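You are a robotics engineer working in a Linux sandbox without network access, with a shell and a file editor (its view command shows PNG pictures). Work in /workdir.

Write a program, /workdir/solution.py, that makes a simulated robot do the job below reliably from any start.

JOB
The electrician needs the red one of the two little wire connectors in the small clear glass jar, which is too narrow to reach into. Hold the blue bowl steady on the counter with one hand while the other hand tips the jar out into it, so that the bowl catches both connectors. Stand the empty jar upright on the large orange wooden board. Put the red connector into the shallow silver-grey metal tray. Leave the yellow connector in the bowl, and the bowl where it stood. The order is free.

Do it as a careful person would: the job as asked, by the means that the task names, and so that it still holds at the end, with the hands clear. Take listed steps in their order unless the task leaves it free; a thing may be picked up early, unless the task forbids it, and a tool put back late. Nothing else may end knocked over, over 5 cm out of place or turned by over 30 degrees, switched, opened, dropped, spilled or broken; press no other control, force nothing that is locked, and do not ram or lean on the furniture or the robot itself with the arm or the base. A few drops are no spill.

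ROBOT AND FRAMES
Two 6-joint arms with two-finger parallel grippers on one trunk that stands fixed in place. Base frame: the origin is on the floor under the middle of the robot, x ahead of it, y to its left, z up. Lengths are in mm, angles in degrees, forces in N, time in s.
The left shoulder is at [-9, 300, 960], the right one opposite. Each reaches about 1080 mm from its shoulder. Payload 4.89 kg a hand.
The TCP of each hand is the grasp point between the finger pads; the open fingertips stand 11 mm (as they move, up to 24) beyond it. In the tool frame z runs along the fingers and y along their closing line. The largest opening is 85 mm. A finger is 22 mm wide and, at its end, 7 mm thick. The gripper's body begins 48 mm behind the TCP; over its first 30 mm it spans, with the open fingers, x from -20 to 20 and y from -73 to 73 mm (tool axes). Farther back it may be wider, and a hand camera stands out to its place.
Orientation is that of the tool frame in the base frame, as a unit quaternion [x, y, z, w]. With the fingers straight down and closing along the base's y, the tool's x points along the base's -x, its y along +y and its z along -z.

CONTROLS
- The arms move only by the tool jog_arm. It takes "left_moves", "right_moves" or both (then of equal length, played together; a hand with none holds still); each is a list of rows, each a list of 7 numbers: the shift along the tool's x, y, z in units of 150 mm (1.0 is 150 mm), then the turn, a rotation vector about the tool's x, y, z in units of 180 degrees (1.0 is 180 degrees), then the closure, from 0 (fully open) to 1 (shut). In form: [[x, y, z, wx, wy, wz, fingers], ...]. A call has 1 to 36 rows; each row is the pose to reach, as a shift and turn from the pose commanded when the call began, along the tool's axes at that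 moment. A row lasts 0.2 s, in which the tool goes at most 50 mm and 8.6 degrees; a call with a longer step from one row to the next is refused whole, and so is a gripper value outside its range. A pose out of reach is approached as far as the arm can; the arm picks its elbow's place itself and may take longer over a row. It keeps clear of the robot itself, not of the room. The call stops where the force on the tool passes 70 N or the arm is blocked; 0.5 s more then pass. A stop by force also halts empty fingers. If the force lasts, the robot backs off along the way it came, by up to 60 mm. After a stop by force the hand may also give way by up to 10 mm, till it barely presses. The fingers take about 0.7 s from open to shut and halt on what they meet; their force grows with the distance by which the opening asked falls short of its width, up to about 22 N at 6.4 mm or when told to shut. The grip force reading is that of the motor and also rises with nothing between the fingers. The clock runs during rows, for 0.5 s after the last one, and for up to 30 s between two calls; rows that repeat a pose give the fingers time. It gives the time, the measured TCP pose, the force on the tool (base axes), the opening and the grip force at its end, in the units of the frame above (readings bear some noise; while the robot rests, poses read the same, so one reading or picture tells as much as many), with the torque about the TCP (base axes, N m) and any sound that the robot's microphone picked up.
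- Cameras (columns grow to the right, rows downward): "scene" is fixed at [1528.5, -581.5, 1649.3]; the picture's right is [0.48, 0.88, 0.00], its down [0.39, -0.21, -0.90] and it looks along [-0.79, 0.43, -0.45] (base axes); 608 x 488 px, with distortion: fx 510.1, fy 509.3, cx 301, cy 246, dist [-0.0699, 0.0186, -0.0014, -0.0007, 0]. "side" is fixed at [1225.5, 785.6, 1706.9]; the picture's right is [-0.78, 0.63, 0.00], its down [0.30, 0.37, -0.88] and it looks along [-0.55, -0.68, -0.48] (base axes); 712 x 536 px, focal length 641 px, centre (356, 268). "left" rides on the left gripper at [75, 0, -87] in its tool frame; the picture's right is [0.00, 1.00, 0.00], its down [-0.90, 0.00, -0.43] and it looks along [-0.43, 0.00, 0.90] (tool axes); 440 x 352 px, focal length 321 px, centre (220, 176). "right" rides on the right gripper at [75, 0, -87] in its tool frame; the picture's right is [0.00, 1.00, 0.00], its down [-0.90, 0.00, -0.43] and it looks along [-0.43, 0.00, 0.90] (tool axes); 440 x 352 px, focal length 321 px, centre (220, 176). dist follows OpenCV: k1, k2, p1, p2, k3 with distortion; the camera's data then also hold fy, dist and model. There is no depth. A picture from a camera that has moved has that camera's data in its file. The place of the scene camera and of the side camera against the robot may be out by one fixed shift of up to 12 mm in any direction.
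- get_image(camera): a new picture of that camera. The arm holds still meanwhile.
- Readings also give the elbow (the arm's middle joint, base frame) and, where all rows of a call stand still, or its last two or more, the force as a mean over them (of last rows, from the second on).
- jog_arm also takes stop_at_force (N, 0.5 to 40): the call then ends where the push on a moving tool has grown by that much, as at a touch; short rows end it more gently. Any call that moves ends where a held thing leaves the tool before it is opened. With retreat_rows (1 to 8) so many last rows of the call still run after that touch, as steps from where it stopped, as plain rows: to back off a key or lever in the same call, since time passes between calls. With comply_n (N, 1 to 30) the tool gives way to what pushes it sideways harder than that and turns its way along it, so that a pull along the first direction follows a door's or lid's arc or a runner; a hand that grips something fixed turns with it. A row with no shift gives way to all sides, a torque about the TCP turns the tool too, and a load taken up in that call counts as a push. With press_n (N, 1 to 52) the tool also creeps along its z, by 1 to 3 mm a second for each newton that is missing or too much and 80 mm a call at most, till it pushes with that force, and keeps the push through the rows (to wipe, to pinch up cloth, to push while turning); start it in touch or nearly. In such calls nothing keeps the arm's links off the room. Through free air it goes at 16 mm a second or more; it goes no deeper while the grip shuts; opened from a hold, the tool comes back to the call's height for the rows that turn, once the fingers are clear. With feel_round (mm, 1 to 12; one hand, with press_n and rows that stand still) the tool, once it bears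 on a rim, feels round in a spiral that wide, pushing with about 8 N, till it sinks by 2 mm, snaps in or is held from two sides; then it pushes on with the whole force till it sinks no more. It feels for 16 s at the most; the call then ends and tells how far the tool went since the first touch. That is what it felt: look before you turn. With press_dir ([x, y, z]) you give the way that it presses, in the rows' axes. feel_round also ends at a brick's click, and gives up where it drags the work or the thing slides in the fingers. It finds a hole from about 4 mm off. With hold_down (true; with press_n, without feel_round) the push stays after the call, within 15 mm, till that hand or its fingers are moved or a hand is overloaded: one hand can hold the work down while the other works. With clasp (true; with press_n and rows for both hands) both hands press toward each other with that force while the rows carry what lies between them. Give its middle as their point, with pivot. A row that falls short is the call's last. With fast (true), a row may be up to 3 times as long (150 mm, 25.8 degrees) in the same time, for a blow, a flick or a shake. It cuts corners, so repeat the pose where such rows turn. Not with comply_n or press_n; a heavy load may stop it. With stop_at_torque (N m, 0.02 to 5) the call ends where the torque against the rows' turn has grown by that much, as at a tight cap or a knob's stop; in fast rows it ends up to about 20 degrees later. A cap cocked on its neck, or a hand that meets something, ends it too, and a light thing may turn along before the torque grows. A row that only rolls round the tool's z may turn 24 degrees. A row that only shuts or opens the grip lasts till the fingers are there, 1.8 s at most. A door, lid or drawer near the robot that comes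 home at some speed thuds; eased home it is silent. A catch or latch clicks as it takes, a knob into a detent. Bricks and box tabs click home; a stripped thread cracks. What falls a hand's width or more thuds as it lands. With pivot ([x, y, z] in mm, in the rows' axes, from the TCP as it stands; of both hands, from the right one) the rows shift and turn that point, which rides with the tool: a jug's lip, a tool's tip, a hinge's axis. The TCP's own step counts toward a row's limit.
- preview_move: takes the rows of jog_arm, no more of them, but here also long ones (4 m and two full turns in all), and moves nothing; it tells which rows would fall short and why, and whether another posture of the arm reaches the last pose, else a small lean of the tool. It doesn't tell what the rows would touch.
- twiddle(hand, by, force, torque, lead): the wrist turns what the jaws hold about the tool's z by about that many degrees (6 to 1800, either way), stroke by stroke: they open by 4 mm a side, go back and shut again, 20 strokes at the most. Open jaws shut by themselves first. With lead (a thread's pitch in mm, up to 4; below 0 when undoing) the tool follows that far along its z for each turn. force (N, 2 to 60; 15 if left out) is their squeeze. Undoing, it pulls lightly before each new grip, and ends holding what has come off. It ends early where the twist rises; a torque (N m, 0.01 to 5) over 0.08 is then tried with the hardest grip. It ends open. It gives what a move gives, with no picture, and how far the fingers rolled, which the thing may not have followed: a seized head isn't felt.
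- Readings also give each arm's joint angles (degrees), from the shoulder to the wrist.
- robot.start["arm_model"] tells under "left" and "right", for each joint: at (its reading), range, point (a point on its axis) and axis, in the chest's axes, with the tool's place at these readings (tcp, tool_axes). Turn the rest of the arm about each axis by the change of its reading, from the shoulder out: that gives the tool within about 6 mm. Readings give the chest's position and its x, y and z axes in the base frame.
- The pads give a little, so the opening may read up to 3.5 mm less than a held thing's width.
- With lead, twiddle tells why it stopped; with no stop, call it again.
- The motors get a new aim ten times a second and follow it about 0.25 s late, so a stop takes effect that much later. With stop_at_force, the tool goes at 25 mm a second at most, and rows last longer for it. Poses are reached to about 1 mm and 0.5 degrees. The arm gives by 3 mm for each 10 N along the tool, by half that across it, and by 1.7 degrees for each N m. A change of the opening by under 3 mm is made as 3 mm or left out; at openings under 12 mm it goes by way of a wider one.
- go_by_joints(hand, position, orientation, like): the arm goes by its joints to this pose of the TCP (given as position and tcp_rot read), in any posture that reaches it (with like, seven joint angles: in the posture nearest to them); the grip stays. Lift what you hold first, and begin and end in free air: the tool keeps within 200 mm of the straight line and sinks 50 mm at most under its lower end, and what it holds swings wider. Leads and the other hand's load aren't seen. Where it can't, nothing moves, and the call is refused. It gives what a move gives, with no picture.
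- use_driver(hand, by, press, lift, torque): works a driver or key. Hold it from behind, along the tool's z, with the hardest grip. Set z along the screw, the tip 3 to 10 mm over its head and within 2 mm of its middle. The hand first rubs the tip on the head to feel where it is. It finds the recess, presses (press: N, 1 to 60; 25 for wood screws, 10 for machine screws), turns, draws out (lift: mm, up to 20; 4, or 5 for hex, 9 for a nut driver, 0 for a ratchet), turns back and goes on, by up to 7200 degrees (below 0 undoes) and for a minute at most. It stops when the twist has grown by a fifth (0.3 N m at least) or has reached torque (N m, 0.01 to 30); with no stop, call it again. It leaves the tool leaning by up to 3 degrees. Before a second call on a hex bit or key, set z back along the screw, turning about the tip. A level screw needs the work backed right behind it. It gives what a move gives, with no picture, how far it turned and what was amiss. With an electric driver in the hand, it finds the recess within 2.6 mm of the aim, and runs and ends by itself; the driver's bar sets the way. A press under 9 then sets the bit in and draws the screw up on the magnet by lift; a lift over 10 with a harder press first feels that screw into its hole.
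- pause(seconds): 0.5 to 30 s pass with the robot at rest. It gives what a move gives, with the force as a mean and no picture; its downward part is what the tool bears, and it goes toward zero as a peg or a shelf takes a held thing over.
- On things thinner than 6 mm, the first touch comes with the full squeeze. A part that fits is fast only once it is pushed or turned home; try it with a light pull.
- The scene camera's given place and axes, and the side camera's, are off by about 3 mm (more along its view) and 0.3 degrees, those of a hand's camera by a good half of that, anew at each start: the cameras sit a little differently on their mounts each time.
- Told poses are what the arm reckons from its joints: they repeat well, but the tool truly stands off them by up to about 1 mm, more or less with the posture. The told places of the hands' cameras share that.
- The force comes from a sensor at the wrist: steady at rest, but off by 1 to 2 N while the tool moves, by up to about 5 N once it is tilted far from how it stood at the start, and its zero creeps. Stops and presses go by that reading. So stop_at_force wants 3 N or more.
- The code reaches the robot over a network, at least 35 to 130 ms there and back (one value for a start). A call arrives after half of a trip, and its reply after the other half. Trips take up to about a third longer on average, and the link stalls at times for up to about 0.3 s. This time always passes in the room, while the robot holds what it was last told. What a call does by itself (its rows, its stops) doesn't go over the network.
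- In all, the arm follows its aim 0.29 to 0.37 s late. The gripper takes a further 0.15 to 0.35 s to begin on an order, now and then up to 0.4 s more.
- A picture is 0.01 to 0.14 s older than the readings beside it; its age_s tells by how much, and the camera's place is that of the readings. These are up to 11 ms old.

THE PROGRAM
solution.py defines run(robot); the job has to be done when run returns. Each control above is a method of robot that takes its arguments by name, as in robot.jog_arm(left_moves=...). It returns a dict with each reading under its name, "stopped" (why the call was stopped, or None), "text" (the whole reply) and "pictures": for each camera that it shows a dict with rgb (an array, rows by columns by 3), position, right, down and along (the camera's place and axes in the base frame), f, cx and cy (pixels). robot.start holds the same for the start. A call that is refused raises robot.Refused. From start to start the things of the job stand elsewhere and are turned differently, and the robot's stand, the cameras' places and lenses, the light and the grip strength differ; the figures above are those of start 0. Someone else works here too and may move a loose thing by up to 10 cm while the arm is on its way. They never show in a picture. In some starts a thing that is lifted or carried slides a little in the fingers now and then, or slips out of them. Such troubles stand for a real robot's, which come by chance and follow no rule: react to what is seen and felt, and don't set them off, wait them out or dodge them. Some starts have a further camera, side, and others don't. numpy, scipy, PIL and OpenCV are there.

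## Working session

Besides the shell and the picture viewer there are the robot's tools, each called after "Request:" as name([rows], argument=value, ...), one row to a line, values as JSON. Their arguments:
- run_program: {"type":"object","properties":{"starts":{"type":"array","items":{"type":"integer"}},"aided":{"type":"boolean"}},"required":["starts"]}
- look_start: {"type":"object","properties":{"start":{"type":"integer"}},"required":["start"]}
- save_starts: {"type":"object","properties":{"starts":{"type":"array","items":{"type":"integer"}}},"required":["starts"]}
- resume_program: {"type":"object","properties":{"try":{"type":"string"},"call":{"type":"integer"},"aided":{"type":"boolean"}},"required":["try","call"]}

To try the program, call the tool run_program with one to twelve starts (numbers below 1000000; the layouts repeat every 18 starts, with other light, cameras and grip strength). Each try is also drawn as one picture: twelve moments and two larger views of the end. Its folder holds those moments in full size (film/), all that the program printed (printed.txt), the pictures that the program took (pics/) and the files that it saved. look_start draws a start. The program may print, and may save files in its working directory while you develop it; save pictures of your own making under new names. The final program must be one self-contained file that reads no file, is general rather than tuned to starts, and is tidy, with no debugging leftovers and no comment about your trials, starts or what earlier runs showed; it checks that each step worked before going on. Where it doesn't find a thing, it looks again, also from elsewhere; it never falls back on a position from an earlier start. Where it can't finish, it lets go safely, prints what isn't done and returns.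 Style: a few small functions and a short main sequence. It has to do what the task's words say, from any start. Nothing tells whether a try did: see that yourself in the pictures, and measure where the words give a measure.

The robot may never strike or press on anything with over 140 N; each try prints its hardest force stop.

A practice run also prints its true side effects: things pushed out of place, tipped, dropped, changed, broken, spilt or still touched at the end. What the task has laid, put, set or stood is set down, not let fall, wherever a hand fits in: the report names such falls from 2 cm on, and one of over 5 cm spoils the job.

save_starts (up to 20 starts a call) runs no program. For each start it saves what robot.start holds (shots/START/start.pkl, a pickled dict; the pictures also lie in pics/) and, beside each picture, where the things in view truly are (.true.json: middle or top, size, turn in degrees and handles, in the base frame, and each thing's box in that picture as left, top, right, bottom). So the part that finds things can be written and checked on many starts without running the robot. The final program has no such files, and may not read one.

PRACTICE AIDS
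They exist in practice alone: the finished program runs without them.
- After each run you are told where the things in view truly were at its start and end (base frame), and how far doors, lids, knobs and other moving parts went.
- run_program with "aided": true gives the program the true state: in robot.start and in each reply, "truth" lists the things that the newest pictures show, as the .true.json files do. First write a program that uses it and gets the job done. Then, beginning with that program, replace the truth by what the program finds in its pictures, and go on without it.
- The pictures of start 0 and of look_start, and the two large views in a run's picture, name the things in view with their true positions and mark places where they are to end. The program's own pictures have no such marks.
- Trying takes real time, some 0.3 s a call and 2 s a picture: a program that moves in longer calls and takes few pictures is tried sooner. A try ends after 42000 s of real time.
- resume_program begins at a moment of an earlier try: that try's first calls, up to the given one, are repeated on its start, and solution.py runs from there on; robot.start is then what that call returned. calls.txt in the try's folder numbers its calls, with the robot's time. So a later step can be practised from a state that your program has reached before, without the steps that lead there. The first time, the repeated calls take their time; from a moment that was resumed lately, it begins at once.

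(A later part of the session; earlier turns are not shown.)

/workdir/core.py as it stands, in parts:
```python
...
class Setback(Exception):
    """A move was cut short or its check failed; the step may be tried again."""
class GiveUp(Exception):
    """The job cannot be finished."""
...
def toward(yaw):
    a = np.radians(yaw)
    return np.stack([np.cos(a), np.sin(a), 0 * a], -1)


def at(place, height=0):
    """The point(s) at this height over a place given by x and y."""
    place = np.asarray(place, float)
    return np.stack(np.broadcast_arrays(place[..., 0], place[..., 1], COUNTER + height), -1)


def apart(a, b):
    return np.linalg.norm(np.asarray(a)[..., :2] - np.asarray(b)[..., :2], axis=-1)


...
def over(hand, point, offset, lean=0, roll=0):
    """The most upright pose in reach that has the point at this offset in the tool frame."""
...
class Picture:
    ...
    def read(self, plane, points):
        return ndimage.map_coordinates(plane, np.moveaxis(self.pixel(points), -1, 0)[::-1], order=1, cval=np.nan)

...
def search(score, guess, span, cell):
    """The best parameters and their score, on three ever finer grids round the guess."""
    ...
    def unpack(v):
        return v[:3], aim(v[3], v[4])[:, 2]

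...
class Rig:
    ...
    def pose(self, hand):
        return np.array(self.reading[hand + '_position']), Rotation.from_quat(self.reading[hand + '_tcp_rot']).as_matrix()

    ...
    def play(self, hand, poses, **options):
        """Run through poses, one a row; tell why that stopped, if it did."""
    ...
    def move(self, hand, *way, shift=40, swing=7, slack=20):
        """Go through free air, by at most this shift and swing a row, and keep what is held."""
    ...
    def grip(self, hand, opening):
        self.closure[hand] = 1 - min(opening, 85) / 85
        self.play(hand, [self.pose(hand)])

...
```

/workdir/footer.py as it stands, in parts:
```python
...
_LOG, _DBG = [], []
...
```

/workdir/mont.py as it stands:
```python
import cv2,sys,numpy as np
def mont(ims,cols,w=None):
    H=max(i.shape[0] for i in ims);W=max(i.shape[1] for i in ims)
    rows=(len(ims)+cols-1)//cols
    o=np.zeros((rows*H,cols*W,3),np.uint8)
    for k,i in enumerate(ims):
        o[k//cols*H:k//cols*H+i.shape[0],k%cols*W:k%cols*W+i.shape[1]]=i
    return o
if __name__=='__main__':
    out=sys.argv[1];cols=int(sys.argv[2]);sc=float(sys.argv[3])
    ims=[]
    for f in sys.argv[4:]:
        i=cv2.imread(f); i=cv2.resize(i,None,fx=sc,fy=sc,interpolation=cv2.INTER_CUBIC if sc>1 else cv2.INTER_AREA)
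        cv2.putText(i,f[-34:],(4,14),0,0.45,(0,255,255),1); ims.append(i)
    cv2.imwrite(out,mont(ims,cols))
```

```bash
cd /workdir && cat -n core.py | sed -n 1,380p
```

```text
     1	"""Tip the jar out into the bowl, stand it on the board, put the red connector in the tray.
     2	
     3	The left hand handles the jar; the right hand holds the bowl and then sorts the connectors.
     4	Things are found with the hand cameras. Lengths are in mm, angles in degrees, and a pose is
     5	a pair of position and rotation matrix in the base frame.
     6	"""
     7	import collections
     8	import itertools
     9	
    10	import cv2
    11	import numpy as np
    12	from scipy import ndimage
    13	from scipy.optimize import least_squares
    14	from scipy.spatial.transform import Rotation
    15	
    16	X, Y, Z = np.eye(3)
    17	ARM_BASE = {'left': np.array([60, 420, 960.0]), 'right': np.array([60, -420, 960.0])}
    18	CAMERA = np.array([75, 0, -87.0])           # in the tool frame
    19	SIGHT = np.array([-0.29, 0, 0.957])         # a line of sight that passes clear of the fingers
    20	COUNTER = 1060.0                            # all heights below are over the counter
    21	BOARD_TOP, TRAY_FLOOR, TRAY_RIM, BOWL_RIM, JAR_TOP, JAR_GRIP = 32, 4, 22, 68, 85, 50
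    22	JAR_LEAN = 55                               # of the tool while the jar in it is upright
    23	TRAY_HALF = np.array([75, 55])
    24	BOWL_WALL = ([33, 36.7, 42.4, 48.3, 54, 62, 68, 71, 80, 81], [8, 10, 15, 22, 29, 41, 56, 68, 68, 0])
    25	LOOKOUTS = {'left': [(630, 130), (720, 420), (760, 0), (680, 640), (520, 280)],
    26	            'right': [(660, -240), (660, -580), (780, -400), (700, -40), (520, -400)]}
    27	BARE = {'red': 0.4, 'yellow': 0.55}         # least tint of a connector outside the jar
    28	# Roll and lean of the tool, and the place of the jar's mouth: beyond, left of and over the bowl.
    29	POUR = [(0, 55, -70, 85, 190), (50, 60, -45, 35, 160), (90, 63, -18, 15, 130),
    30	        (113, 65, -5, 8, 115), (130, 68, -3, 8, 108), (142, 71, -3, 8, 105), (160, 72, -12, 22, 115)]
    31	
    32	Grip = collections.namedtuple('Grip', 'risk rotation opening first drag last')
    33	
    34	
    35	class Setback(Exception):
    36	    """A move was cut short or its check failed; the step may be tried again."""
    37	
    38	
    39	class GiveUp(Exception):
    40	    """The job cannot be finished."""
    41	
    42	
    43	# ---------------------------------------------------------------- geometry
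    44	
    45	def turn(axis, angle):
    46	    return Rotation.from_rotvec(np.radians(angle) * axis).as_matrix()
    47	
    48	
    49	def aim(yaw, lean=0, tilt=0, roll=0):
    50	    """Fingers down, leaning outward along yaw, tilted sideways and rolled about themselves."""
    51	    return turn(Z, yaw) @ turn(X, tilt) @ turn(Y, 180 - lean) @ turn(Z, roll)
    52	
    53	
    54	def toward(yaw):
    55	    a = np.radians(yaw)
    56	    return np.stack([np.cos(a), np.sin(a), 0 * a], -1)
    57	
    58	
    59	def at(place, height=0):
    60	    """The point(s) at this height over a place given by x and y."""
    61	    place = np.asarray(place, float)
    62	    return np.stack(np.broadcast_arrays(place[..., 0], place[..., 1], COUNTER + height), -1)
    63	
    64	
    65	def apart(a, b):
    66	    return np.linalg.norm(np.asarray(a)[..., :2] - np.asarray(b)[..., :2], axis=-1)
    67	
    68	
    69	def heading(hand, place):
    70	    return np.degrees(np.arctan2(*(place[:2] - ARM_BASE[hand][:2])[::-1]))
    71	
    72	
    73	def spare_reach(hand, position, rotation):
    74	    """How far the arm is from being stretched out in this pose."""
    75	    wrist = position - 242 * rotation[:, 2] - ARM_BASE[hand]
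    76	    offset = np.arcsin(134 / np.hypot(*wrist[:2])) * (1 if hand == 'left' else -1)
    77	    normal = toward(np.degrees(np.arctan2(wrist[1], wrist[0]) + offset) + 90)
    78	    link = np.cross(rotation[:, 2], normal)
    79	    end = wrist - 100 * link / np.linalg.norm(link)
    80	    return 817 - np.linalg.norm(end - end @ normal * normal)
    81	
    82	
    83	def over(hand, point, offset, lean=0, roll=0):
    84	    """The most upright pose in reach that has the point at this offset in the tool frame."""
    85	    for lean in range(lean, 60, 4):
    86	        rotation = aim(heading(hand, point), lean, roll=roll)
    87	        if spare_reach(hand, point - rotation @ offset, rotation) > 20:
    88	            break
    89	    return point - rotation @ offset, rotation
    90	
    91	
    92	def fingertip(opening):
    93	    """How far the fingertips stand beyond the TCP."""
    94	    return np.sqrt(57.5 ** 2 - (opening / 2 - 5.7) ** 2) - 33
    95	
    96	
    97	def fingers(opening):
    98	    """Corners of the two fingers with their links, in the tool frame."""
    99	    y, z = opening / 2, fingertip(opening)
   100	    half = np.array([(11, y, z), (11, y + 7.5, z), (11, y + 16, z - 33), (15, y + 35, z - 48),
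   101	                     (22, 73, -58), (22, y, -48)])
   102	    finger = np.r_[half, half * [-1, 1, 1]]
   103	    return np.array([finger, finger * [1, -1, 1]])
   104	
   105	
   106	def cone(middle, axis, rings=2):
   107	    """Points on the surface of a connector, from its wide end to its narrow one."""
   108	    side = np.cross(axis, [0.01, 0.02, 1])
   109	    side /= np.linalg.norm(side)
   110	    ring = toward(np.arange(0, 360, 22.5))[:, :2] @ [side, np.cross(axis, side)]
   111	    return np.concatenate([middle + 12 * t * axis + (5.95 - 1.85 * t) * ring for t in np.linspace(-1, 1, rings)])
   112	
   113	
   114	def inside_tray(tray, points):
   115	    """How far points lie inside the tray's outline."""
   116	    local = (at(points) - at(tray)) @ turn(Z, tray[2])
   117	    return (TRAY_HALF - np.abs(local[..., :2])).min(-1)
   118	
   119	
   120	def ground(places, points):
   121	    """Height of the counter, the bowl or the tray under points, in the base frame."""
   122	    bowl = np.interp(apart(points, places['bowl']), *BOWL_WALL)
   123	    tray = np.interp(inside_tray(places['tray'], points), [-5, -4, 7, 9], [0, TRAY_RIM, TRAY_RIM, TRAY_FLOOR])
   124	    return COUNTER + np.maximum(bowl, tray)
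   125	
   126	
   127	# ---------------------------------------------------------------- seeing
   128	
   129	class Picture:
   130	    """A hand camera's picture as planes of brightness, redness and yellowness (logarithms)."""
   131	
   132	    def __init__(self, data, cast=None, shift=0):
   133	        self.place = np.array(data['position']) + shift
   134	        self.axes = np.array([data['right'], data['down'], data['along']], float)
   135	        self.f, self.centre = data['f'], np.array([data['cx'], data['cy']]) - 0.5
   136	        log = np.log(cv2.GaussianBlur(data['rgb'].astype(np.float32), (0, 0), 0.9) + 4)
   137	        self.cast = np.median(-np.diff(log), axis=(0, 1)) if cast is None else cast
   138	        self.red, self.yellow = np.moveaxis(-np.diff(log) - self.cast, -1, 0)
   139	        self.light = log.mean(-1)
   140	
   141	    def hide(self, corners):
   142	        mask = np.zeros(self.light.shape, np.uint8)
   143	        cv2.fillConvexPoly(mask, cv2.convexHull(self.pixel(corners).astype(np.int32)), 1)
   144	        for plane in (self.red, self.yellow, self.light):
   145	            plane[mask > 0] = np.nan
   146	
   147	    def pixel(self, points):
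   148	        local = (points - self.place) @ self.axes.T
   149	        return local[..., :2] / np.maximum(local[..., 2:], 1) * self.f + self.centre
   150	
   151	    def point(self, pixel, height):
   152	        ray = np.append((pixel - self.centre) / self.f, 1) @ self.axes
   153	        return self.place + ray * (COUNTER + height - self.place[2]) / min(ray[2], -0.01)
   154	
   155	    def read(self, plane, points):
   156	        return ndimage.map_coordinates(plane, np.moveaxis(self.pixel(points), -1, 0)[::-1], order=1, cval=np.nan)
   157	
   158	    def edge(self, plane, inner, outer, contrast, least=0):
   159	        """From -1 to 1: how clearly the plane rises across the visible part of an outline."""
   160	        rise = np.tanh((self.read(plane, outer) - self.read(plane, inner) - least) / contrast)
   161	        return np.nansum(rise, -1) / np.maximum(np.isfinite(rise).sum(-1), 0.6 * rise.shape[-1])
   162	
   163	    def orange(self):
   164	        return (self.red > 0.17) & (self.yellow > 0.33) & (self.yellow > self.red)
   165	
   166	    def patches(self, colour, level):
   167	        """Pixels of each pure red or yellow patch of a connector's size, the largest first."""
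   168	        own, other, purity = (self.red, self.yellow, 0.27) if colour == 'red' else (self.yellow, self.red, 0.8)
   169	        labels, _ = ndimage.label((own > level) & (own > other))
   170	        found = []
   171	        for patch in ndimage.value_indices(labels, ignore_value=0).values():
   172	            pixels = np.transpose(patch[::-1])
   173	            scale = (self.point(pixels.mean(0), 14) - self.place) @ self.axes[2] / self.f
   174	            if (len(pixels) > 12 and len(pixels) * scale ** 2 > 50 and np.ptp(pixels, axis=0).max() * scale < 40
   175	                    and np.median(other[patch]) < purity * np.median(own[patch])):
   176	                found.append(pixels)
   177	        return sorted(found, key=len, reverse=True)
   178	
   179	
   180	def search(score, guess, span, cell):
   181	    """The best parameters and their score, on three ever finer grids round the guess."""
   182	    best, span, cell = np.array([guess, span, cell], float)
   183	    for _ in range(3):
   184	        steps = np.meshgrid(*[np.arange(-s, s + c / 2, c) for s, c in zip(span, cell)])
   185	        grid = best + np.stack(steps, -1).reshape(-1, 1, len(best))
   186	        values = np.concatenate([score(part) for part in np.array_split(grid, len(grid) // 5000 + 1)])
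   187	        best, span, cell = grid[values.argmax(), 0], cell, cell / 3
   188	    return best, values.max()
   189	
   190	
   191	def mount_error(picture, position, rotation, opening):
   192	    """How far the camera sits off its told place (tool frame), from the outline of the dark pads."""
   193	    def outline(grow):
   194	        corner = toward(np.linspace(0, 90, 4)) * (4 + grow) + [7, -4, 0]
   195	        rim = [*corner[1:, :2], *(corner[:, :2] * [-1, 1]), *[(x, grow) for x in (-4, -1, 1, 4)],
   196	               *[(-11 - grow, z) for z in (-8, -12, -16, -20)]]
   197	        pad = [(x, 0, z) for x, z in rim] + [(11, 1.4 + grow, z) for z in (-5, -10, -15, -20)]
   198	        pad = np.array(pad) + [0, opening / 2, fingertip(opening)]
   199	        return position + np.r_[pad, pad * [1, -1, 1]] @ rotation.T
   200	
   201	    def score(shift):
   202	        return picture.edge(picture.light, outline(-0.7) - shift @ rotation.T, outline(0.7) - shift @ rotation.T, 1)
   203	
   204	    shift, value = search(score, [0, 0, 0], [7, 7, 9], [0.7, 0.7, 0.7])
   205	    return shift if value > 0.25 else np.zeros(3)
   206	
   207	
   208	def find_bowl(picture):
   209	    """The middle of the circle where the cream inside meets the blue rim."""
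   210	    blue = np.where(picture.orange() | (picture.red > 0.25), np.nan, -picture.red - picture.yellow)
   211	    ring = toward(np.arange(0, 360, 6))
   212	
   213	    def score(v):
   214	        return picture.edge(blue, at(v, BOWL_RIM) + 70.5 * ring, at(v, BOWL_RIM) + 74.5 * ring, 0.15)
   215	
   216	    place, value = search(score, picture.point(picture.centre - [0, 40], BOWL_RIM)[:2], [240, 270], [3, 3])
   217	    picture.value = value
   218	    return place if value > 0.4 else None
   219	
   220	
   221	def find_tray(picture):
   222	    """Middle and yaw of the dark-edged rectangle of the tray's size."""
   223	    light = np.where(picture.orange(), np.nan, picture.light)
   224	    normal = np.repeat([[1, 0], [-1, 0], [0, 1], [0, -1]], 8, axis=0)
   225	    rim = (normal + np.tile(np.linspace(-0.8, 0.8, 8), 4)[:, None] * np.abs(normal[:, ::-1])) * TRAY_HALF
   226	
   227	    def score(v):
   228	        inner, outer = (at(v, 14) + e[:, :1] * toward(v[..., 2]) + e[:, 1:] * toward(v[..., 2] + 90)
   229	                        for e in (rim - 7 * normal, rim + 10 * normal))
   230	        return picture.edge(light, inner, outer, 0.2, least=0.1)
   231	
   232	    guess = [*picture.point(picture.centre - [0, 40], 0)[:2], 90]
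   233	    place, value = search(score, guess, [260, 300, 90], [7, 7, 9])
   234	    picture.value = value
   235	    return place if value > 0.55 else None
   236	
   237	
   238	def find_board(picture):
   239	    """The most central spot on the orange board that has bare wood all round it."""
   240	    steps = np.arange(-320, 320, 4)
   241	    grid = picture.point(picture.centre, BOARD_TOP) + steps[:, None, None] * X + steps[:, None] * Y
   242	    wood = picture.orange()
   243	    if not wood.any():
   244	        return None
   245	    wood &= picture.light > np.median(picture.light[wood]) - 0.45
   246	    room = 4 * ndimage.distance_transform_edt(ndimage.binary_closing(picture.read(wood * 1.0, grid) > 0.5))
   247	    picture.value = room.max()
   248	    spots = grid[room > 60, :2]
   249	    return spots[apart(spots, grid[room > 0].mean(0)).argmin()] if len(spots) else None
   250	
   251	
   252	def behind_glass(picture):
   253	    """Places of the pale red patches and of the pale yellow ones."""
   254	    return ([picture.point(patch.mean(0), 14)[:2] for patch in picture.patches(colour, level)]
   255	            for colour, level in (('red', 0.12), ('yellow', 0.1)))
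   256	
   257	
   258	def find_jar(picture):
   259	    """The glass hardly shows, so this is the middle of the pair of connectors inside it."""
   260	    pairs = [(red + yellow) / 2 for red, yellow in itertools.product(*behind_glass(picture)) if apart(red, yellow) < 32]
   261	    return pairs[0] if pairs else None
   262	
   263	
   264	def jar_is_at(picture, place):
   265	    """Whether the jar is still at this place; seen from the side, one connector may hide the other."""
   266	    misses = [spot - place for spot in itertools.chain(*behind_glass(picture)) if apart(spot, place) < 35]
   267	    return bool(misses) and abs(np.mean(misses, 0) @ picture.axes[0, :2]) < 16
   268	
   269	
   270	def find_connector(picture, colour):
   271	    patches = picture.patches(colour, BARE[colour])
   272	    return picture.point(patches[0].mean(0), 14)[:2] if patches else None
   273	
   274	
   275	def fit_connector(pictures, colour, near, places):
   276	    """Middle and axis of the resting cone whose silhouettes match the patches near a place, or None."""
   277	    directions = toward(np.arange(0, 360, 15))[:, :2].T
   278	    seen = []
   279	    for picture in pictures:
   280	        patches = [p for p in picture.patches(colour, BARE[colour]) if apart(picture.point(p.mean(0), 14), near) < 45]
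   281	        if patches:
   282	            seen.append((picture, patches[0], (patches[0] @ directions).max(0)))
   283	    if not seen:
   284	        return None
   285	
   286	    def unpack(v):
   287	        return v[:3], aim(v[3], v[4])[:, 2]
   288	
   289	    def misfit(v, lying):
   290	        points = cone(*unpack(v))
   291	        outlines = [(picture.pixel(points) @ directions).max(0) + v[5] - extent for picture, _, extent in seen]
   292	        gaps = (points[:, 2] - ground(places, points)).reshape(2, -1).min(1)
   293	        resting = gaps if lying else [gaps.min(), np.sin(np.radians(v[4]))]
   294	        return np.r_[np.concatenate(outlines), 20 * np.array(resting), v[5] + 1.5]
   295	
   296	    middle = np.mean([picture.point(patch.mean(0), 14) for picture, patch, _ in seen], axis=0)
   297	    starts = [(yaw, 80, True) for yaw in range(0, 360, 60)] + [(0, 0, False), (0, 180, False)]
   298	    fits = [least_squares(misfit, [*middle, yaw, lean, 0], args=[lying], max_nfev=40) for yaw, lean, lying in starts]
   299	    best = min(fits, key=lambda fit: fit.cost)
   300	    pictures[0].value = best.cost, best.x[5], min(f.cost for f in fits[-2:])
   301	    return unpack(best.x)
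   302	
   303	
   304	def jar_shows_contents(picture, tcp, depth):
   305	    """Whether red or yellow shows in the upright jar that is held at this point, down to this depth under it."""
   306	    points = tcp + np.arange(-16, 17, 2)[:, None, None] * picture.axes[0] - np.arange(24, depth, 2)[:, None] * Z
   307	    red, yellow = picture.read(picture.red, points), picture.read(picture.yellow, points)
   308	    picture.value = ((red > 0.15) & (yellow < 0.27 * red) | (yellow > 0.1) & (red < 0.8 * yellow)).mean()
   309	    return ((red > 0.15) & (yellow < 0.27 * red) | (yellow > 0.1) & (red < 0.8 * yellow)).mean() > 0.07
   310	
   311	
   312	def jar_stands_on_board(picture, place):
   313	    """Whether the glass shows as a pale upright column against the wood near this place."""
   314	    sides = np.array([side * picture.axes[0] for side in (1, -1) for _ in range(8)])
   315	    heights = np.tile(np.linspace(4, 46, 8), 2)[:, None] * Z
   316	
   317	    def score(v):
   318	        column = at(v, BOARD_TOP) + heights
   319	        return picture.edge(picture.yellow, column + 16 * sides, column + 28 * sides, 0.15)
   320	
   321	    picture.value = search(score, place, [15, 15], [3, 3])[1]
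   322	    return search(score, place, [15, 15], [3, 3])[1] > 0.65
   323	
   324	
   325	# For each thing: the hand that looks, the finder, how far off the expected place it may be found without a
   326	# further look, and that look (height aimed at, distance, lean, and a shift aside to see past the held jar).
   327	THINGS = {'jar': ('left', find_jar, 45, (20, 260, 25)),
   328	          'board': ('left', find_board, 70, (80, 380, 0, 160)),
   329	          'bowl': ('right', find_bowl, 45, (20, 270)),
   330	          'tray': ('right', find_tray, 45, (40, 270)),
   331	          'red': ('right', lambda picture: find_connector(picture, 'red'), 60, (20, 240)),
   332	          'yellow': ('right', lambda picture: find_connector(picture, 'yellow'), 60, (20, 240))}
   333	
   334	
   335	# ---------------------------------------------------------------- planning a grip on a connector
   336	
   337	def grip_risks(places, target, other, rotation, drag):
   338	    """For one tool rotation: risk, TCP positions before and after the drag, and opening of various grips."""
   339	    middle, axis = target
   340	    along = axis @ rotation
   341	    slant = np.degrees(np.arccos(min(abs(along[1]), 1)))
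   342	    contacts = np.outer([-6, -6], along) if slant > 45 else np.outer([-12, 12], along)
   343	    width = ((cone(*target) - middle) @ rotation)[:, 1]
   344	    offset, gap_a, gap_b = np.array(list(itertools.product((-8, -4, 0, 4, 8), *[(2, 3.5, 5.5)] * 2))).T
   345	    opening = np.ptp(width) + gap_a + gap_b
   346	    camera = [(x, y, -68) for x in (55, 78, 102) for y in (-24, 24)]
   347	    hand = np.array([np.r_[fingers(w).reshape(-1, 3), camera] - fingertip(w) * Z for w in opening])
   348	
   349	    def sink(tips):
   350	        for _ in range(3):
   351	            points = middle + (tips[:, None] + hand) @ rotation.T
   352	            clearance = (points[..., 2] - ground(places, points) - 3 * (hand[..., 2] < -1)).min(1)
   353	            tips = tips + 0.8 * clearance[:, None] * Z
   354	        return tips
   355	
   356	    def too_high(tips, limits):
   357	        return np.exp((limits[:, 2] - tips[:, 2:] + 1) / 1.3).mean(1)
   358	
   359	    def on_other(tips):
   360	        local = (cone(*other, rings=5) - middle) @ rotation - tips[:, None]
   361	        beside = np.maximum(np.abs(local[..., 0]) - 11, np.abs(local[..., 1]) - opening[:, None] / 2 - 7.5)
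   362	        return np.exp(-np.maximum(beside, local[..., 2]).min(1) / 1.3)
   363	
   364	    first = sink(np.c_[contacts[:, 0].mean() + offset, width.min() - gap_a + opening / 2, 0 * offset])
   365	    last = sink(first + drag @ rotation)
   366	    risk = (np.exp(-gap_a) + np.exp(-gap_b) + (min(slant, 90 - slant) / 45) ** 2 + 0.08 * (slant < 45)
   367	            + too_high(first, contacts - 3 * Z) + too_high(last, contacts + drag @ rotation)
   368	            + np.exp((np.abs(contacts[:, 0] - first[:, :1]) - 11) / 1.5).mean(1))
   369	    if other:
   370	        risk += 0.6 * on_other(first) + 0.2 * np.minimum(on_other(last), 2)
   371	    return zip(risk, *(middle + (tips - fingertip(opening)[:, None] * Z) @ rotation.T for tips in (first, last)), opening)
   372	
   373	
   374	def plan_grip(places, target, other):
   375	    """The least risky grip that misses the walls and the other connector.
   376	
   377	    At the bowl's wall the outer finger cannot go deep enough, so the open fingers
   378	    may first drag the connector toward the middle.
   379	    """
   380	    middle, axis = target
```

```bash
cd /workdir && cat -n core.py | sed -n 380,800p
```

```text
   380	    middle, axis = target
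   381	    inward = at(places['bowl']) - at(middle)
   382	    grips = []
   383	    leans = [(0, 0), *itertools.product((8, 16, 24, 32), range(0, 360, 30))]
   384	    for (lean, way), yaw in itertools.product(leans, range(-130, 131, 10)):
   385	        rotation = turn(toward(way), lean) @ aim(heading('right', middle) + yaw)
   386	        if 0.4 < abs(axis @ rotation[:, 1]) < 0.94 or spare_reach('right', middle - 90 * rotation[:, 2], rotation) < 8:
   387	            continue
   388	        line = rotation[:, 1] * [1, 1, 0]
   389	        for length in {0, 9 * np.sign(inward @ line) * (12 < abs(inward @ line) < 45)}:
   390	            risk, first, last, opening = min(grip_risks(places, target, other, rotation, length * line), key=lambda g: g[0])
   391	            risk += 0.003 * lean + 0.0002 * abs(yaw) + 0.002 * abs(length)
   392	            grips.append(Grip(risk, rotation, opening, first, length * line, last))
   393	    if not grips:
   394	        raise GiveUp('a connector lies out of reach')
   395	    return min(grips, key=lambda grip: grip.risk)
   396	
   397	
   398	# ---------------------------------------------------------------- the robot
   399	
   400	class Rig:
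   401	    """The robot with its last readings, its cameras' corrections and the places seen so far."""
   402	
   403	    def __init__(self, robot):
   404	        self.robot, self.reading = robot, robot.start
   405	        self.closure = {'left': 0.0, 'right': 0.0}
   406	        self.cameras, self.places, self.taken = {}, {}, {}
   407	
   408	    def pose(self, hand):
   409	        return np.array(self.reading[hand + '_position']), Rotation.from_quat(self.reading[hand + '_tcp_rot']).as_matrix()
   410	
   411	    def opening(self, hand):
   412	        return self.reading[hand + '_opening']
   413	
   414	    def holds(self, hand):
   415	        return self.closure[hand] == 1 and self.opening(hand) > 3
   416	
   417	    def play(self, hand, poses, **options):
   418	        """Run through poses, one a row; tell why that stopped, if it did."""
   419	        for first in range(0, len(poses), 35):
   420	            here, frame = self.pose(hand)
   421	            rows = [[*((p - here) @ frame / 150), *(Rotation.from_matrix(frame.T @ r).as_rotvec() / np.pi),
   422	                     self.closure[hand]] for p, r in poses[first:first + 35]]
   423	            self.reading = self.robot.jog_arm(**{hand + '_moves': rows + rows[-1:]}, **options)
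   424	            if self.reading['stopped']:
   425	                break
   426	        return self.reading['stopped']
   427	
   428	    def steps(self, hand, way, shift, swing):
   429	        poses = [self.pose(hand)]
   430	        for position, rotation in way:
   431	            p, r = poses[-1]
   432	            change = Rotation.from_matrix(r.T @ rotation).as_rotvec(degrees=True)
   433	            count = int(max(np.linalg.norm(position - p) / shift, np.linalg.norm(change) / swing)) + 1
   434	            poses += [(p + (position - p) * t, r @ turn(change, t)) for t in np.arange(1, count + 1) / count]
   435	        return poses[1:]
   436	
   437	    def move(self, hand, *way, shift=40, swing=7, slack=20):
   438	        """Go through free air, by at most this shift and swing a row, and keep what is held."""
   439	        held = self.holds(hand)
   440	        stopped = self.play(hand, self.steps(hand, way, shift, swing))
   441	        if stopped or held and not self.holds(hand):
   442	            raise Setback(f'the {hand} hand was stopped or lost its hold ({stopped})')
   443	        (position, rotation), (goal, goal_rotation) = self.pose(hand), way[-1]
   444	        if np.linalg.norm(position - goal) + 100 * np.linalg.norm(rotation - goal_rotation) > slack:
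   445	            raise Setback(f'the {hand} hand fell short of its pose')
   446	
   447	    def slide(self, hand, change, shift=15):
   448	        position, rotation = self.pose(hand)
   449	        self.move(hand, (position + change, rotation), shift=shift)
   450	
   451	    def feel(self, hand, pose, shift, force=3.5):
   452	        """Go slowly toward a pose; tell whether something was touched on the way."""
   453	        return bool(self.play(hand, self.steps(hand, [pose], shift, 7), stop_at_force=force))
   454	
   455	    def grip(self, hand, opening):
   456	        self.closure[hand] = 1 - min(opening, 85) / 85
   457	        self.play(hand, [self.pose(hand)])
   458	
   459	    def take(self, hand, least, most):
   460	        """Shut the fingers on something of this width."""
   461	        self.taken[hand] = self.pose(hand)
   462	        self.grip(hand, 0)
   463	        if not least < self.opening(hand) < most:
   464	            raise Setback(f'the {hand} hand shut to {self.opening(hand)} mm')
   465	
   466	    def look(self, hand):
   467	        """A picture without the fingers; a camera's first one also gives its colour cast and true place."""
   468	        data = self.robot.get_image(camera=hand)['pictures'][hand]
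   469	        position, rotation = self.pose(hand)
   470	        if hand not in self.cameras:
   471	            first = Picture(data)
   472	            self.cameras[hand] = first.cast, mount_error(first, position, rotation, self.opening(hand))
   473	        picture = Picture(data, self.cameras[hand][0], rotation @ self.cameras[hand][1])
   474	        for finger in fingers(self.opening(hand)):
   475	            picture.hide(position + finger @ rotation.T)
   476	        return picture
   477	
   478	    def look_at(self, hand, place, height, distance, lean=0, aside=0, roll=0):
   479	        offset = CAMERA + distance * SIGHT + aside * Y
   480	        self.move(hand, over(hand, at(place, height), offset, lean, roll), slack=np.inf)
   481	        return self.look(hand)
   482	
   483	
   484	# ---------------------------------------------------------------- steps
   485	
   486	def locate(rig, name):
   487	    """Look at a thing from close by; where it isn't there, search the counter from above."""
   488	    hand, find, tolerance, close_look = THINGS[name]
   489	    lookouts, expected = list(LOOKOUTS[hand]), rig.places.get(name)
   490	    for _ in range(16):
   491	        if expected is not None:
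   492	            place = find(rig.look_at(hand, expected, *close_look))
   493	            if place is not None and apart(place, expected) < tolerance:
   494	                rig.places[name] = place
   495	                return place
   496	            expected = place
   497	        elif lookouts:
   498	            expected = find(rig.look_at(hand, lookouts.pop(0), 20, 410))
   499	    raise GiveUp(f'cannot find the {name} one' if name in BARE else f'cannot find the {name}')
   500	
   501	
   502	def let_go(rig, hand):
   503	    """Set what the hand holds down where it was taken, open and draw back."""
   504	    rig.play(hand, [rig.pose(hand)] * 4)
   505	    if rig.holds(hand):
   506	        position, rotation = rig.taken[hand]
   507	        if np.linalg.norm(position - rig.pose(hand)[0]) > 15:
   508	            rig.play(hand, rig.steps(hand, [(position + 100 * Z, rotation)], 30, 7))
   509	            rig.feel(hand, (position - 5 * Z, rotation), 3)
   510	    rig.grip(hand, 85 if hand == 'left' else max(rig.opening(hand) + 8, 22))
   511	    position, rotation = rig.pose(hand)
   512	    if position[2] < COUNTER + 110:
   513	        rig.play(hand, rig.steps(hand, [(position - 75 * rotation[:, 2], rotation)], 15, 7))
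   514	
   515	
   516	def attempt(rig, hand, step, tries=4):
   517	    """Do a step; after a setback let go and begin it again. Tell whether it was done."""
   518	    for _ in range(tries):
   519	        try:
   520	            step(rig)
   521	            return True
   522	        except (Setback, GiveUp, rig.robot.Refused) as reason:
   523	            print(f'{step.__name__}: {reason}')
   524	            let_go(rig, hand)
   525	            if isinstance(reason, GiveUp):
   526	                break
   527	    return False
   528	
   529	
   530	def survey(rig):
   531	    for name in ('jar', 'board', 'tray'):
   532	        locate(rig, name)
   533	
   534	
   535	def hold_bowl(rig):
   536	    """Pinch the rim on the side away from the jar's path, with the fingers along the wall."""
   537	    rig.grip('right', 40)
   538	    bowl = locate(rig, 'bowl')
   539	    side = heading('left', bowl) - 45
   540	    rotation = aim(side + 90, 37, 10)
   541	    position = at(bowl, BOWL_RIM + 1) + 73 * toward(side) - 5 * toward(side + 90)
   542	    rig.move('right', (position + 55 * turn(toward(side + 90), 10) @ Z, rotation))
   543	    check = find_bowl(rig.look('right'))
   544	    if check is None or apart(check, bowl) > 7:
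   545	        raise Setback('the bowl is not where it was')
   546	    if rig.feel('right', (position, rotation), 5, force=6):
   547	        raise Setback('something is in the way of the rim')
   548	    rig.take('right', 3, 22)
   549	
   550	
   551	def release_bowl(rig):
   552	    rig.grip('right', 36)
   553	    rig.slide('right', 60 * turn(toward(heading('left', rig.places['bowl']) + 45), 10) @ Z)
   554	
   555	
   556	def take_jar(rig):
   557	    jar = locate(rig, 'jar')
   558	    position, rotation = at(jar, JAR_GRIP), aim(heading('left', jar) - 15, JAR_LEAN)
   559	    for distance in (115, 55):
   560	        rig.move('left', (position - distance * rotation[:, 2], rotation))
   561	        if not jar_is_at(rig.look('left'), jar):
   562	            raise Setback('the jar is not where it was')
   563	    rig.move('left', (position, rotation), shift=20)
   564	    rig.take('left', 34, 50)
   565	    rig.slide('left', 100 * Z)
   566	    if not jar_shows_contents(rig.look('left'), rig.pose('left')[0], 42):
   567	        raise Setback('the jar does not sit right in the fingers')
   568	
   569	
   570	def empty_jar(rig):
   571	    """Roll the jar over with its mouth low over the bowl's middle; farther if anything stays in."""
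   572	    take_jar(rig)
   573	    bowl = rig.places['bowl']
   574	    frame = turn(Z, heading('left', bowl))
   575	    mouth = (JAR_TOP - JAR_GRIP) * aim(0, JAR_LEAN).T @ Z
   576	    rotations = [frame @ aim(0, lean, roll=roll) for roll, lean, *_ in POUR]
   577	    way = [(at(bowl) + frame @ key[2:] - r @ mouth, r) for key, r in zip(POUR, rotations)]
   578	    if min(spare_reach('left', *pose) for pose in way[:-1]) < -12:
   579	        raise GiveUp('the bowl is out of reach for pouring')
   580	    for tipped in (way[:-1], way, way):
   581	        rig.move('left', *tipped[:3], slack=35)
   582	        rig.move('left', *tipped[3:], swing=3, slack=np.inf)
   583	        rig.move('left', *tipped[-2::-1])
   584	        if not jar_shows_contents(rig.look('left'), rig.pose('left')[0], 64):
   585	            return
   586	    raise GiveUp('the connectors stay in the jar')
   587	
   588	
   589	def stand_jar(rig):
   590	    spot = locate(rig, 'board')
   591	    position, rotation = at(spot, BOARD_TOP + JAR_GRIP), aim(heading('left', spot), JAR_LEAN)
   592	    rig.move('left', (position + 75 * Z, rotation), (position + 40 * Z, rotation))
   593	    if not rig.feel('left', (position - 20 * Z, rotation), 2.5, force=4):
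   594	        raise Setback('the jar met no board')
   595	    rig.grip('left', 85)
   596	    rig.slide('left', -80 * rotation[:, 2])
   597	    if not jar_stands_on_board(rig.look_at('left', spot, 50, 270, 20), spot):
   598	        raise GiveUp('the jar does not stand on the board')
   599	
   600	
   601	def measure_connectors(rig, colour, near):
   602	    """Middle and axis of this connector and, if it lies near as well, of the other one."""
   603	    pictures = [rig.look_at('right', near, 20, 200, roll=roll) for roll in (75, -75)]
   604	    seen = {each: fit_connector(pictures, each, near, rig.places) for each in BARE}
   605	    if seen[colour] is None:
   606	        raise Setback(f'the {colour} one is not where it was')
   607	    return seen.pop(colour), seen.popitem()[1]
   608	
   609	
   610	def feel_down(rig, position, rotation):
   611	    """Sink the open fingers till they touch, which should be near this pose, and ease off."""
   612	    down = rotation[:, 2]
   613	    rig.feel('right', (position + 3 * down, rotation), 1.4, force=3)
   614	    if (position - rig.pose('right')[0]) @ down > 4:
   615	        raise Setback('the fingers met something early')
   616	    rig.slide('right', -down)
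   617	
   618	
   619	def pick(rig, grip):
   620	    down = grip.rotation[:, 2]
   621	    rig.grip('right', grip.opening)
   622	    unwound = over('right', grip.first + 95 * Z, np.zeros(3))
   623	    rig.move('right', unwound, (grip.first - 70 * down + 20 * Z, grip.rotation), (grip.first - 65 * down, grip.rotation))
   624	    if rig.feel('right', (grip.first - 16 * down, grip.rotation), 5, force=5):
   625	        raise Setback('the hand met something on its way down')
   626	    feel_down(rig, grip.first, grip.rotation)
   627	    if grip.drag.any():
   628	        rig.slide('right', grip.drag, shift=2)
   629	        feel_down(rig, grip.last, grip.rotation)
   630	    rig.take('right', 7, 28)
   631	    if (rig.taken['right'][0] - rig.pose('right')[0]) @ down > 3:
   632	        raise Setback('the fingers rode up on the connector')
   633	    rig.slide('right', -75 * down)
   634	
   635	
   636	def put(rig, place):
   637	    """Lower the held connector at a place till it touches, and let it go."""
   638	    above = at(place, ground(rig.places, at(place)) - COUNTER + 75)
   639	    position, rotation = over('right', above, fingertip(rig.opening('right')) * Z)
   640	    rig.move('right', (position, rotation), (position - 47 * Z, rotation), shift=30)
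   641	    if not rig.feel('right', (position - 80 * Z, rotation), 1.8, force=3):
   642	        raise Setback('the connector met no floor')
   643	    rig.grip('right', rig.opening('right') + 10)
   644	    rig.move('right', (position, rotation), shift=15)
   645	
   646	
   647	def lies_in(rig, vessel, place):
   648	    return apart(place, rig.places['bowl']) < 60 if vessel == 'bowl' else inside_tray(rig.places['tray'], place) > 4
   649	
   650	
   651	def make_room(rig, grip, target, other):
   652	    """Where the other connector spoils the grip, lay it across the bowl; tell whether that was done."""
   653	    if grip.risk < 0.45 or grip.risk < 0.2 + plan_grip(rig.places, target, None).risk:
   654	        return False
   655	    aside = plan_grip(rig.places, other, target)
   656	    if aside.risk > grip.risk:
   657	        return False
   658	    bowl = rig.places['bowl']
   659	    radius = apart(target[0], bowl)
   660	    pick(rig, aside)
   661	    put(rig, bowl + (bowl - target[0][:2]) / radius * np.clip(34 - radius, 15, 24))
   662	    return True
   663	
   664	
   665	def deliver(rig, colour, vessel):
   666	    """Bring a connector into a vessel from wherever it lies, and see it there."""
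   667	    rig.places.setdefault(colour, rig.places['bowl'])
   668	    place = locate(rig, colour)
   669	    if lies_in(rig, vessel, place):
   670	        return
   671	    for may_make_room in (True, True, False):
   672	        if apart(place, rig.places['bowl']) < 110:
   673	            locate(rig, 'bowl')
   674	        target, other = measure_connectors(rig, colour, rig.places['bowl'] if lies_in(rig, 'bowl', place) else place)
   675	        grip = plan_grip(rig.places, target, other)
   676	        if not (may_make_room and make_room(rig, grip, target, other)):
   677	            break
   678	    pick(rig, grip)
   679	    rig.places[colour] = locate(rig, vessel)[:2]
   680	    put(rig, rig.places[colour])
   681	    locate(rig, vessel)
   682	    if not lies_in(rig, vessel, locate(rig, colour)):
   683	        raise Setback(f'the {colour} one is not in the {vessel}')
   684	
   685	
   686	def sort_connectors(rig):
   687	    deliver(rig, 'red', 'tray')
   688	    deliver(rig, 'yellow', 'bowl')
   689	
   690	
   691	def run(robot):
   692	    rig = Rig(robot)
   693	    held = attempt(rig, 'left', survey) and attempt(rig, 'right', hold_bowl)
   694	    emptied = held and attempt(rig, 'left', empty_jar)
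   695	    stood = emptied and attempt(rig, 'left', stand_jar, tries=1)
   696	    if held:
   697	        attempt(rig, 'right', release_bowl, tries=1)
   698	    parted = emptied and attempt(rig, 'right', sort_connectors, tries=8)
   699	    jobs = {'tip the jar out into the held bowl': emptied, 'stand the jar on the board': stood,
   700	            'leave the red connector in the tray and the yellow one in the bowl': parted}
   701	    undone = [job for job, done in jobs.items() if not done]
   702	    print('Not done: ' + '; '.join(undone) if undone else 'Done.')
```

```bash
cd /workdir && cat footer.py; echo ------; cat rep.py; echo ------; cat prac2.py; echo -----; cat lg.py; ls runs | tail -30
```

```text
# ======================= development logging
import pickle as _pk, sys as _sys, time as _time, traceback as _tb
_LOG, _DBG = [], []
def _who():
    names = [f.name for f in _tb.extract_stack() if f.name in globals() and f.name not in ('run', '_who', 'attempt', '_run')]
    return '/'.join(n for n in names if not n.startswith('_'))
def _fmt(v):
    if isinstance(v, (tuple, list)): return '(' + ','.join(map(_fmt, v)) + ')'
    if isinstance(v, dict): return str({k: _fmt(x) for k, x in v.items()})
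    if isinstance(v, np.ndarray): return np.array2string(v[:, 2] if v.ndim == 2 else v, precision=2, suppress_small=True, separator=',').replace(' ', '')
    return f'{v:.2f}' if isinstance(v, float) else str(v)
class _Proxy:
    def __init__(s, robot): s.robot, s.start, s.Refused, s.r, s.n = robot, robot.start, robot.Refused, robot.start, 0
    def jog_arm(s, **k):
        s.n += 1; r = s.r = s.robot.jog_arm(**k); h = 'left' if 'left_moves' in k else 'right'
        extra = [l[:150] for l in r['text'].split('\n') if not l.startswith(('left', 'right', 'chest', 'time', 'stopped')) and l.strip()]
        _DBG.append(f"{s.n} t{r['time']} {_who()} {h[0]} n{len(k[h + '_moves'])} {r[h + '_position']} op{r[h + '_opening']} F{r[h + '_contact_force']} {(r['stopped'] or '')[:90]} {extra or ''}")
        return r
    def get_image(s, camera):
        s.n += 1; r = s.robot.get_image(camera=camera)
        _LOG.append((f'{s.n} ' + _who(), camera, r['pictures'][camera], r.get('truth'), {k: v for k, v in s.r.items() if k.startswith(('left', 'right'))}))
        _DBG.append(f'{s.n} LOOK {camera} ' + ' '.join(f"{t['name'].split()[-1]}{[int(c) for c in t['centre']]}t{t['tilt']}" for t in r.get('truth') or [] if t['name'].split()[-1] in ('jar', 'bowl', 'tray', 'connector')))
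        return r
def _spy(name):
    f = globals()[name]
    def _g(*a, **k):
        t = _time.time(); v = f(*a, **k); p = a[0][0] if isinstance(a[0], list) else a[0]
        _DBG.append(f"   {name} {a[1] if len(a) > 1 and isinstance(a[1], str) else ''} {_fmt(v)} val {_fmt(getattr(p, 'value', ''))} {_time.time() - t:.1f}s")
        return v
    globals()[name] = _g
    for k, v in THINGS.items():
        if v[1] is f: THINGS[k] = (v[0], _g, *v[2:])
for _n in [n for n in globals() if n.startswith(('find_', 'jar_', 'fit_', 'plan_', 'mount_'))]: _spy(_n)
_print = print
def print(*a): _DBG.append('>>> ' + ' '.join(map(str, a))); _print(*[str(x)[:170] for x in a])
_run = globals().get('practice', run)
def run(robot):
    try: _run(_Proxy(robot))
    finally:
        _pk.dump(_LOG, open('log.pkl', 'wb')); open('dbg.txt', 'w').write('\n'.join(_DBG) + '\n'); _LOG.clear(); _DBG.clear()
------
"""short per-try digest from dbg.txt"""
import sys,re,glob,numpy as np
for d in sorted(glob.glob(sys.argv[1]),key=lambda d:int(d.split('start')[-1])):
    L=open(d+'/dbg.txt').read().split('\n');o=[];first={};last={}
    for l in L:
        if 'plan_grip' in l:o.append('r'+l.split('(')[1][:4])
        elif l.startswith('>>>') and 'Done' not in l:o.append('<'+l[4:90]+'>')
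        elif 'stopped in' in l and 'changed by as much' not in l:o.append('STOP@'+' '.join(l.split()[:3]))
        elif re.search(r'find_\w+ \w* None',l):o.append('no-'+l.split()[0][5:]+l.split()[1].replace('None',''))
        elif 'LOOK' in l:
            for n,c in re.findall(r'(jar|bowl|tray)(\[[^]]*\])',l):
                c=np.array(eval(c));first.setdefault(n,c)
                if n in last and np.abs(c-last[n])[:2].max()>15 and (n!='jar' or c[2]<1110):o.append(f'MOVED {n}{(c-last[n]).tolist()}@{l.split()[0]}')
                last[n]=c
    print(d.split('start')[-1],' '.join(o),'| bowl',(last['bowl']-first['bowl'])[:2] if 'bowl' in last else '',L[-2][:12])
------

def practice(robot):
    rig = Rig(robot)
    rig.closure = {'left': 1, 'right': 1}
    rig.places = {'jar': np.array([709., 100]), 'bowl': np.array([693., -67]), 'board': np.array([848., 405]), 'tray': np.array([610., -365, 4])}
    rig.taken['right'] = rig.pose('right')
    let_go(rig, 'left')
    print(attempt(rig, 'left', empty_jar), attempt(rig, 'left', stand_jar, tries=1), attempt(rig, 'right', release_bowl, tries=1))
    rig.move('right', over('right', at((660, -240), 20), CAMERA + 410 * SIGHT))
    rig.look('right')
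    # drop the red one on the counter on its way, then recover
    global put
    real_put, count = put, []
    def faulty(rig, place):
        if apart(place, rig.places['tray']) < 5 and len(count) < 2:
            count.append(1)
            spot = [(660, -215), (760, -470)][len(count) - 1]
            rig.move('right', over('right', at(spot, 70), np.zeros(3)))
            rig.grip('right', 40); rig.closure['right'] = 1
            raise Setback('test drop')
        real_put(rig, place)
    put = faulty
    print(attempt(rig, 'right', sort_connectors, tries=8))
-----
import pickle,sys,cv2,re,numpy as np
from mont import mont
def load(d): return pickle.load(open(d+'/log.pkl','rb'))
if __name__=='__main__':
    out,cols,sc,pat=sys.argv[1],int(sys.argv[2]),float(sys.argv[3]),sys.argv[4]
    ims=[]
    for d in sys.argv[5:]:
        for e in load(d):
            if re.search(pat,e[0]) and e[1] in('left','right'):
                i=cv2.resize(np.ascontiguousarray(e[2]['rgb'][...,::-1]),None,fx=sc,fy=sc,interpolation=cv2.INTER_AREA if sc<1 else cv2.INTER_CUBIC)
                cv2.putText(i,d.split('_')[-1][5:]+': '+e[0][:36],(4,14),0,0.42,(0,255,255),1);ims.append(i)
    cv2.imwrite(out,mont(ims,cols))
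011_start39
011_start40
012_start34
013_start34
013_start37
013_start41
013_start42
013_start43
013_start44
013_start45
013_start46
014_start37
015_start37
016_start37
017_start1
017_start10
017_start2
017_start3
017_start6
017_start9
018_start37
019_start37
020_start11
020_start12
020_start13
020_start14
020_start19
020_start37
020_start55
020_start73
```

```bash
cd /workdir && cp core.py core_before_tidy.py && python - <<'E'
s=open('core.py').read()
s=s.replace("    picture.value = value\n","")
s=s.replace("    picture.value = room.max()\n","")
s=s.replace("    best = min(fits, key=lambda fit: fit.cost)\n    pictures[0].value = best.cost, best.x[5], min(f.cost for f in fits[-2:])\n    return unpack(best.x)\n","    return unpack(min(fits, key=lambda fit: fit.cost).x)\n")
s=s.replace("    picture.value = ((red > 0.15) & (yellow < 0.27 * red) | (yellow > 0.1) & (red < 0.8 * yellow)).mean()\n","")
s=s.replace("    picture.value = search(score, place, [15, 15], [3, 3])[1]\n","")
s=s.replace("raise GiveUp('the connectors stay in the jar')","raise Setback('the connectors stay in the jar')")
open('core.py','w').write(s)
E
grep -n '\.value ' core.py
cat > prac4.py <<'E'

def practice(robot):
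    rnd = np.random.default_rng(int(abs(robot.start['left_position'][0]) * 10))
    g = globals()
    real_locate, real_put, main = locate, put, _main
    seen = collections.Counter()
    def off(lo=40, hi=100): return toward(rnd.uniform(0, 360))[:2] * rnd.uniform(lo, hi)
    def locate2(rig, name):
        seen[name] += 1
        if name in rig.places and name in ('jar', 'board', 'tray') and seen[name] == 2:
            rig.places[name] = rig.places[name].copy(); o = off(); rig.places[name][:2] += o
            _DBG.append(f'>>> fake before {name} {o.round()}')
        place = real_locate(rig, name)
        if (name, seen[name]) in (('jar', 2), ('bowl', 1)):
            o = off(); place = rig.places[name] = place + o
            _DBG.append(f'>>> fake after {name} {o.round()}')
        return place
    def put2(rig, place):
        if apart(place, rig.places['tray']) < 5 and not seen['drop']:
            seen['drop'] += 1
            t = rnd.uniform(0.35, 0.7)
            spot = rig.places['bowl'] * (1 - t) + place * t
            _DBG.append(f'>>> fake drop {spot.round()}')
            rig.move('right', over('right', at(spot, 90), np.zeros(3)))
            rig.grip('right', 40); rig.closure['right'] = 1; rig.play('right', [rig.pose('right')] * 5)
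            raise Setback('test drop')
        real_put(rig, place)
    g['locate'], g['put'] = locate2, put2
    try: main(robot)
    finally: g['locate'], g['put'] = real_locate, real_put
_main = run
E
cat core.py prac4.py footer.py > solution.py && python -c "import ast;ast.parse(open('solution.py').read())" && echo ok
```

```text
ok
```

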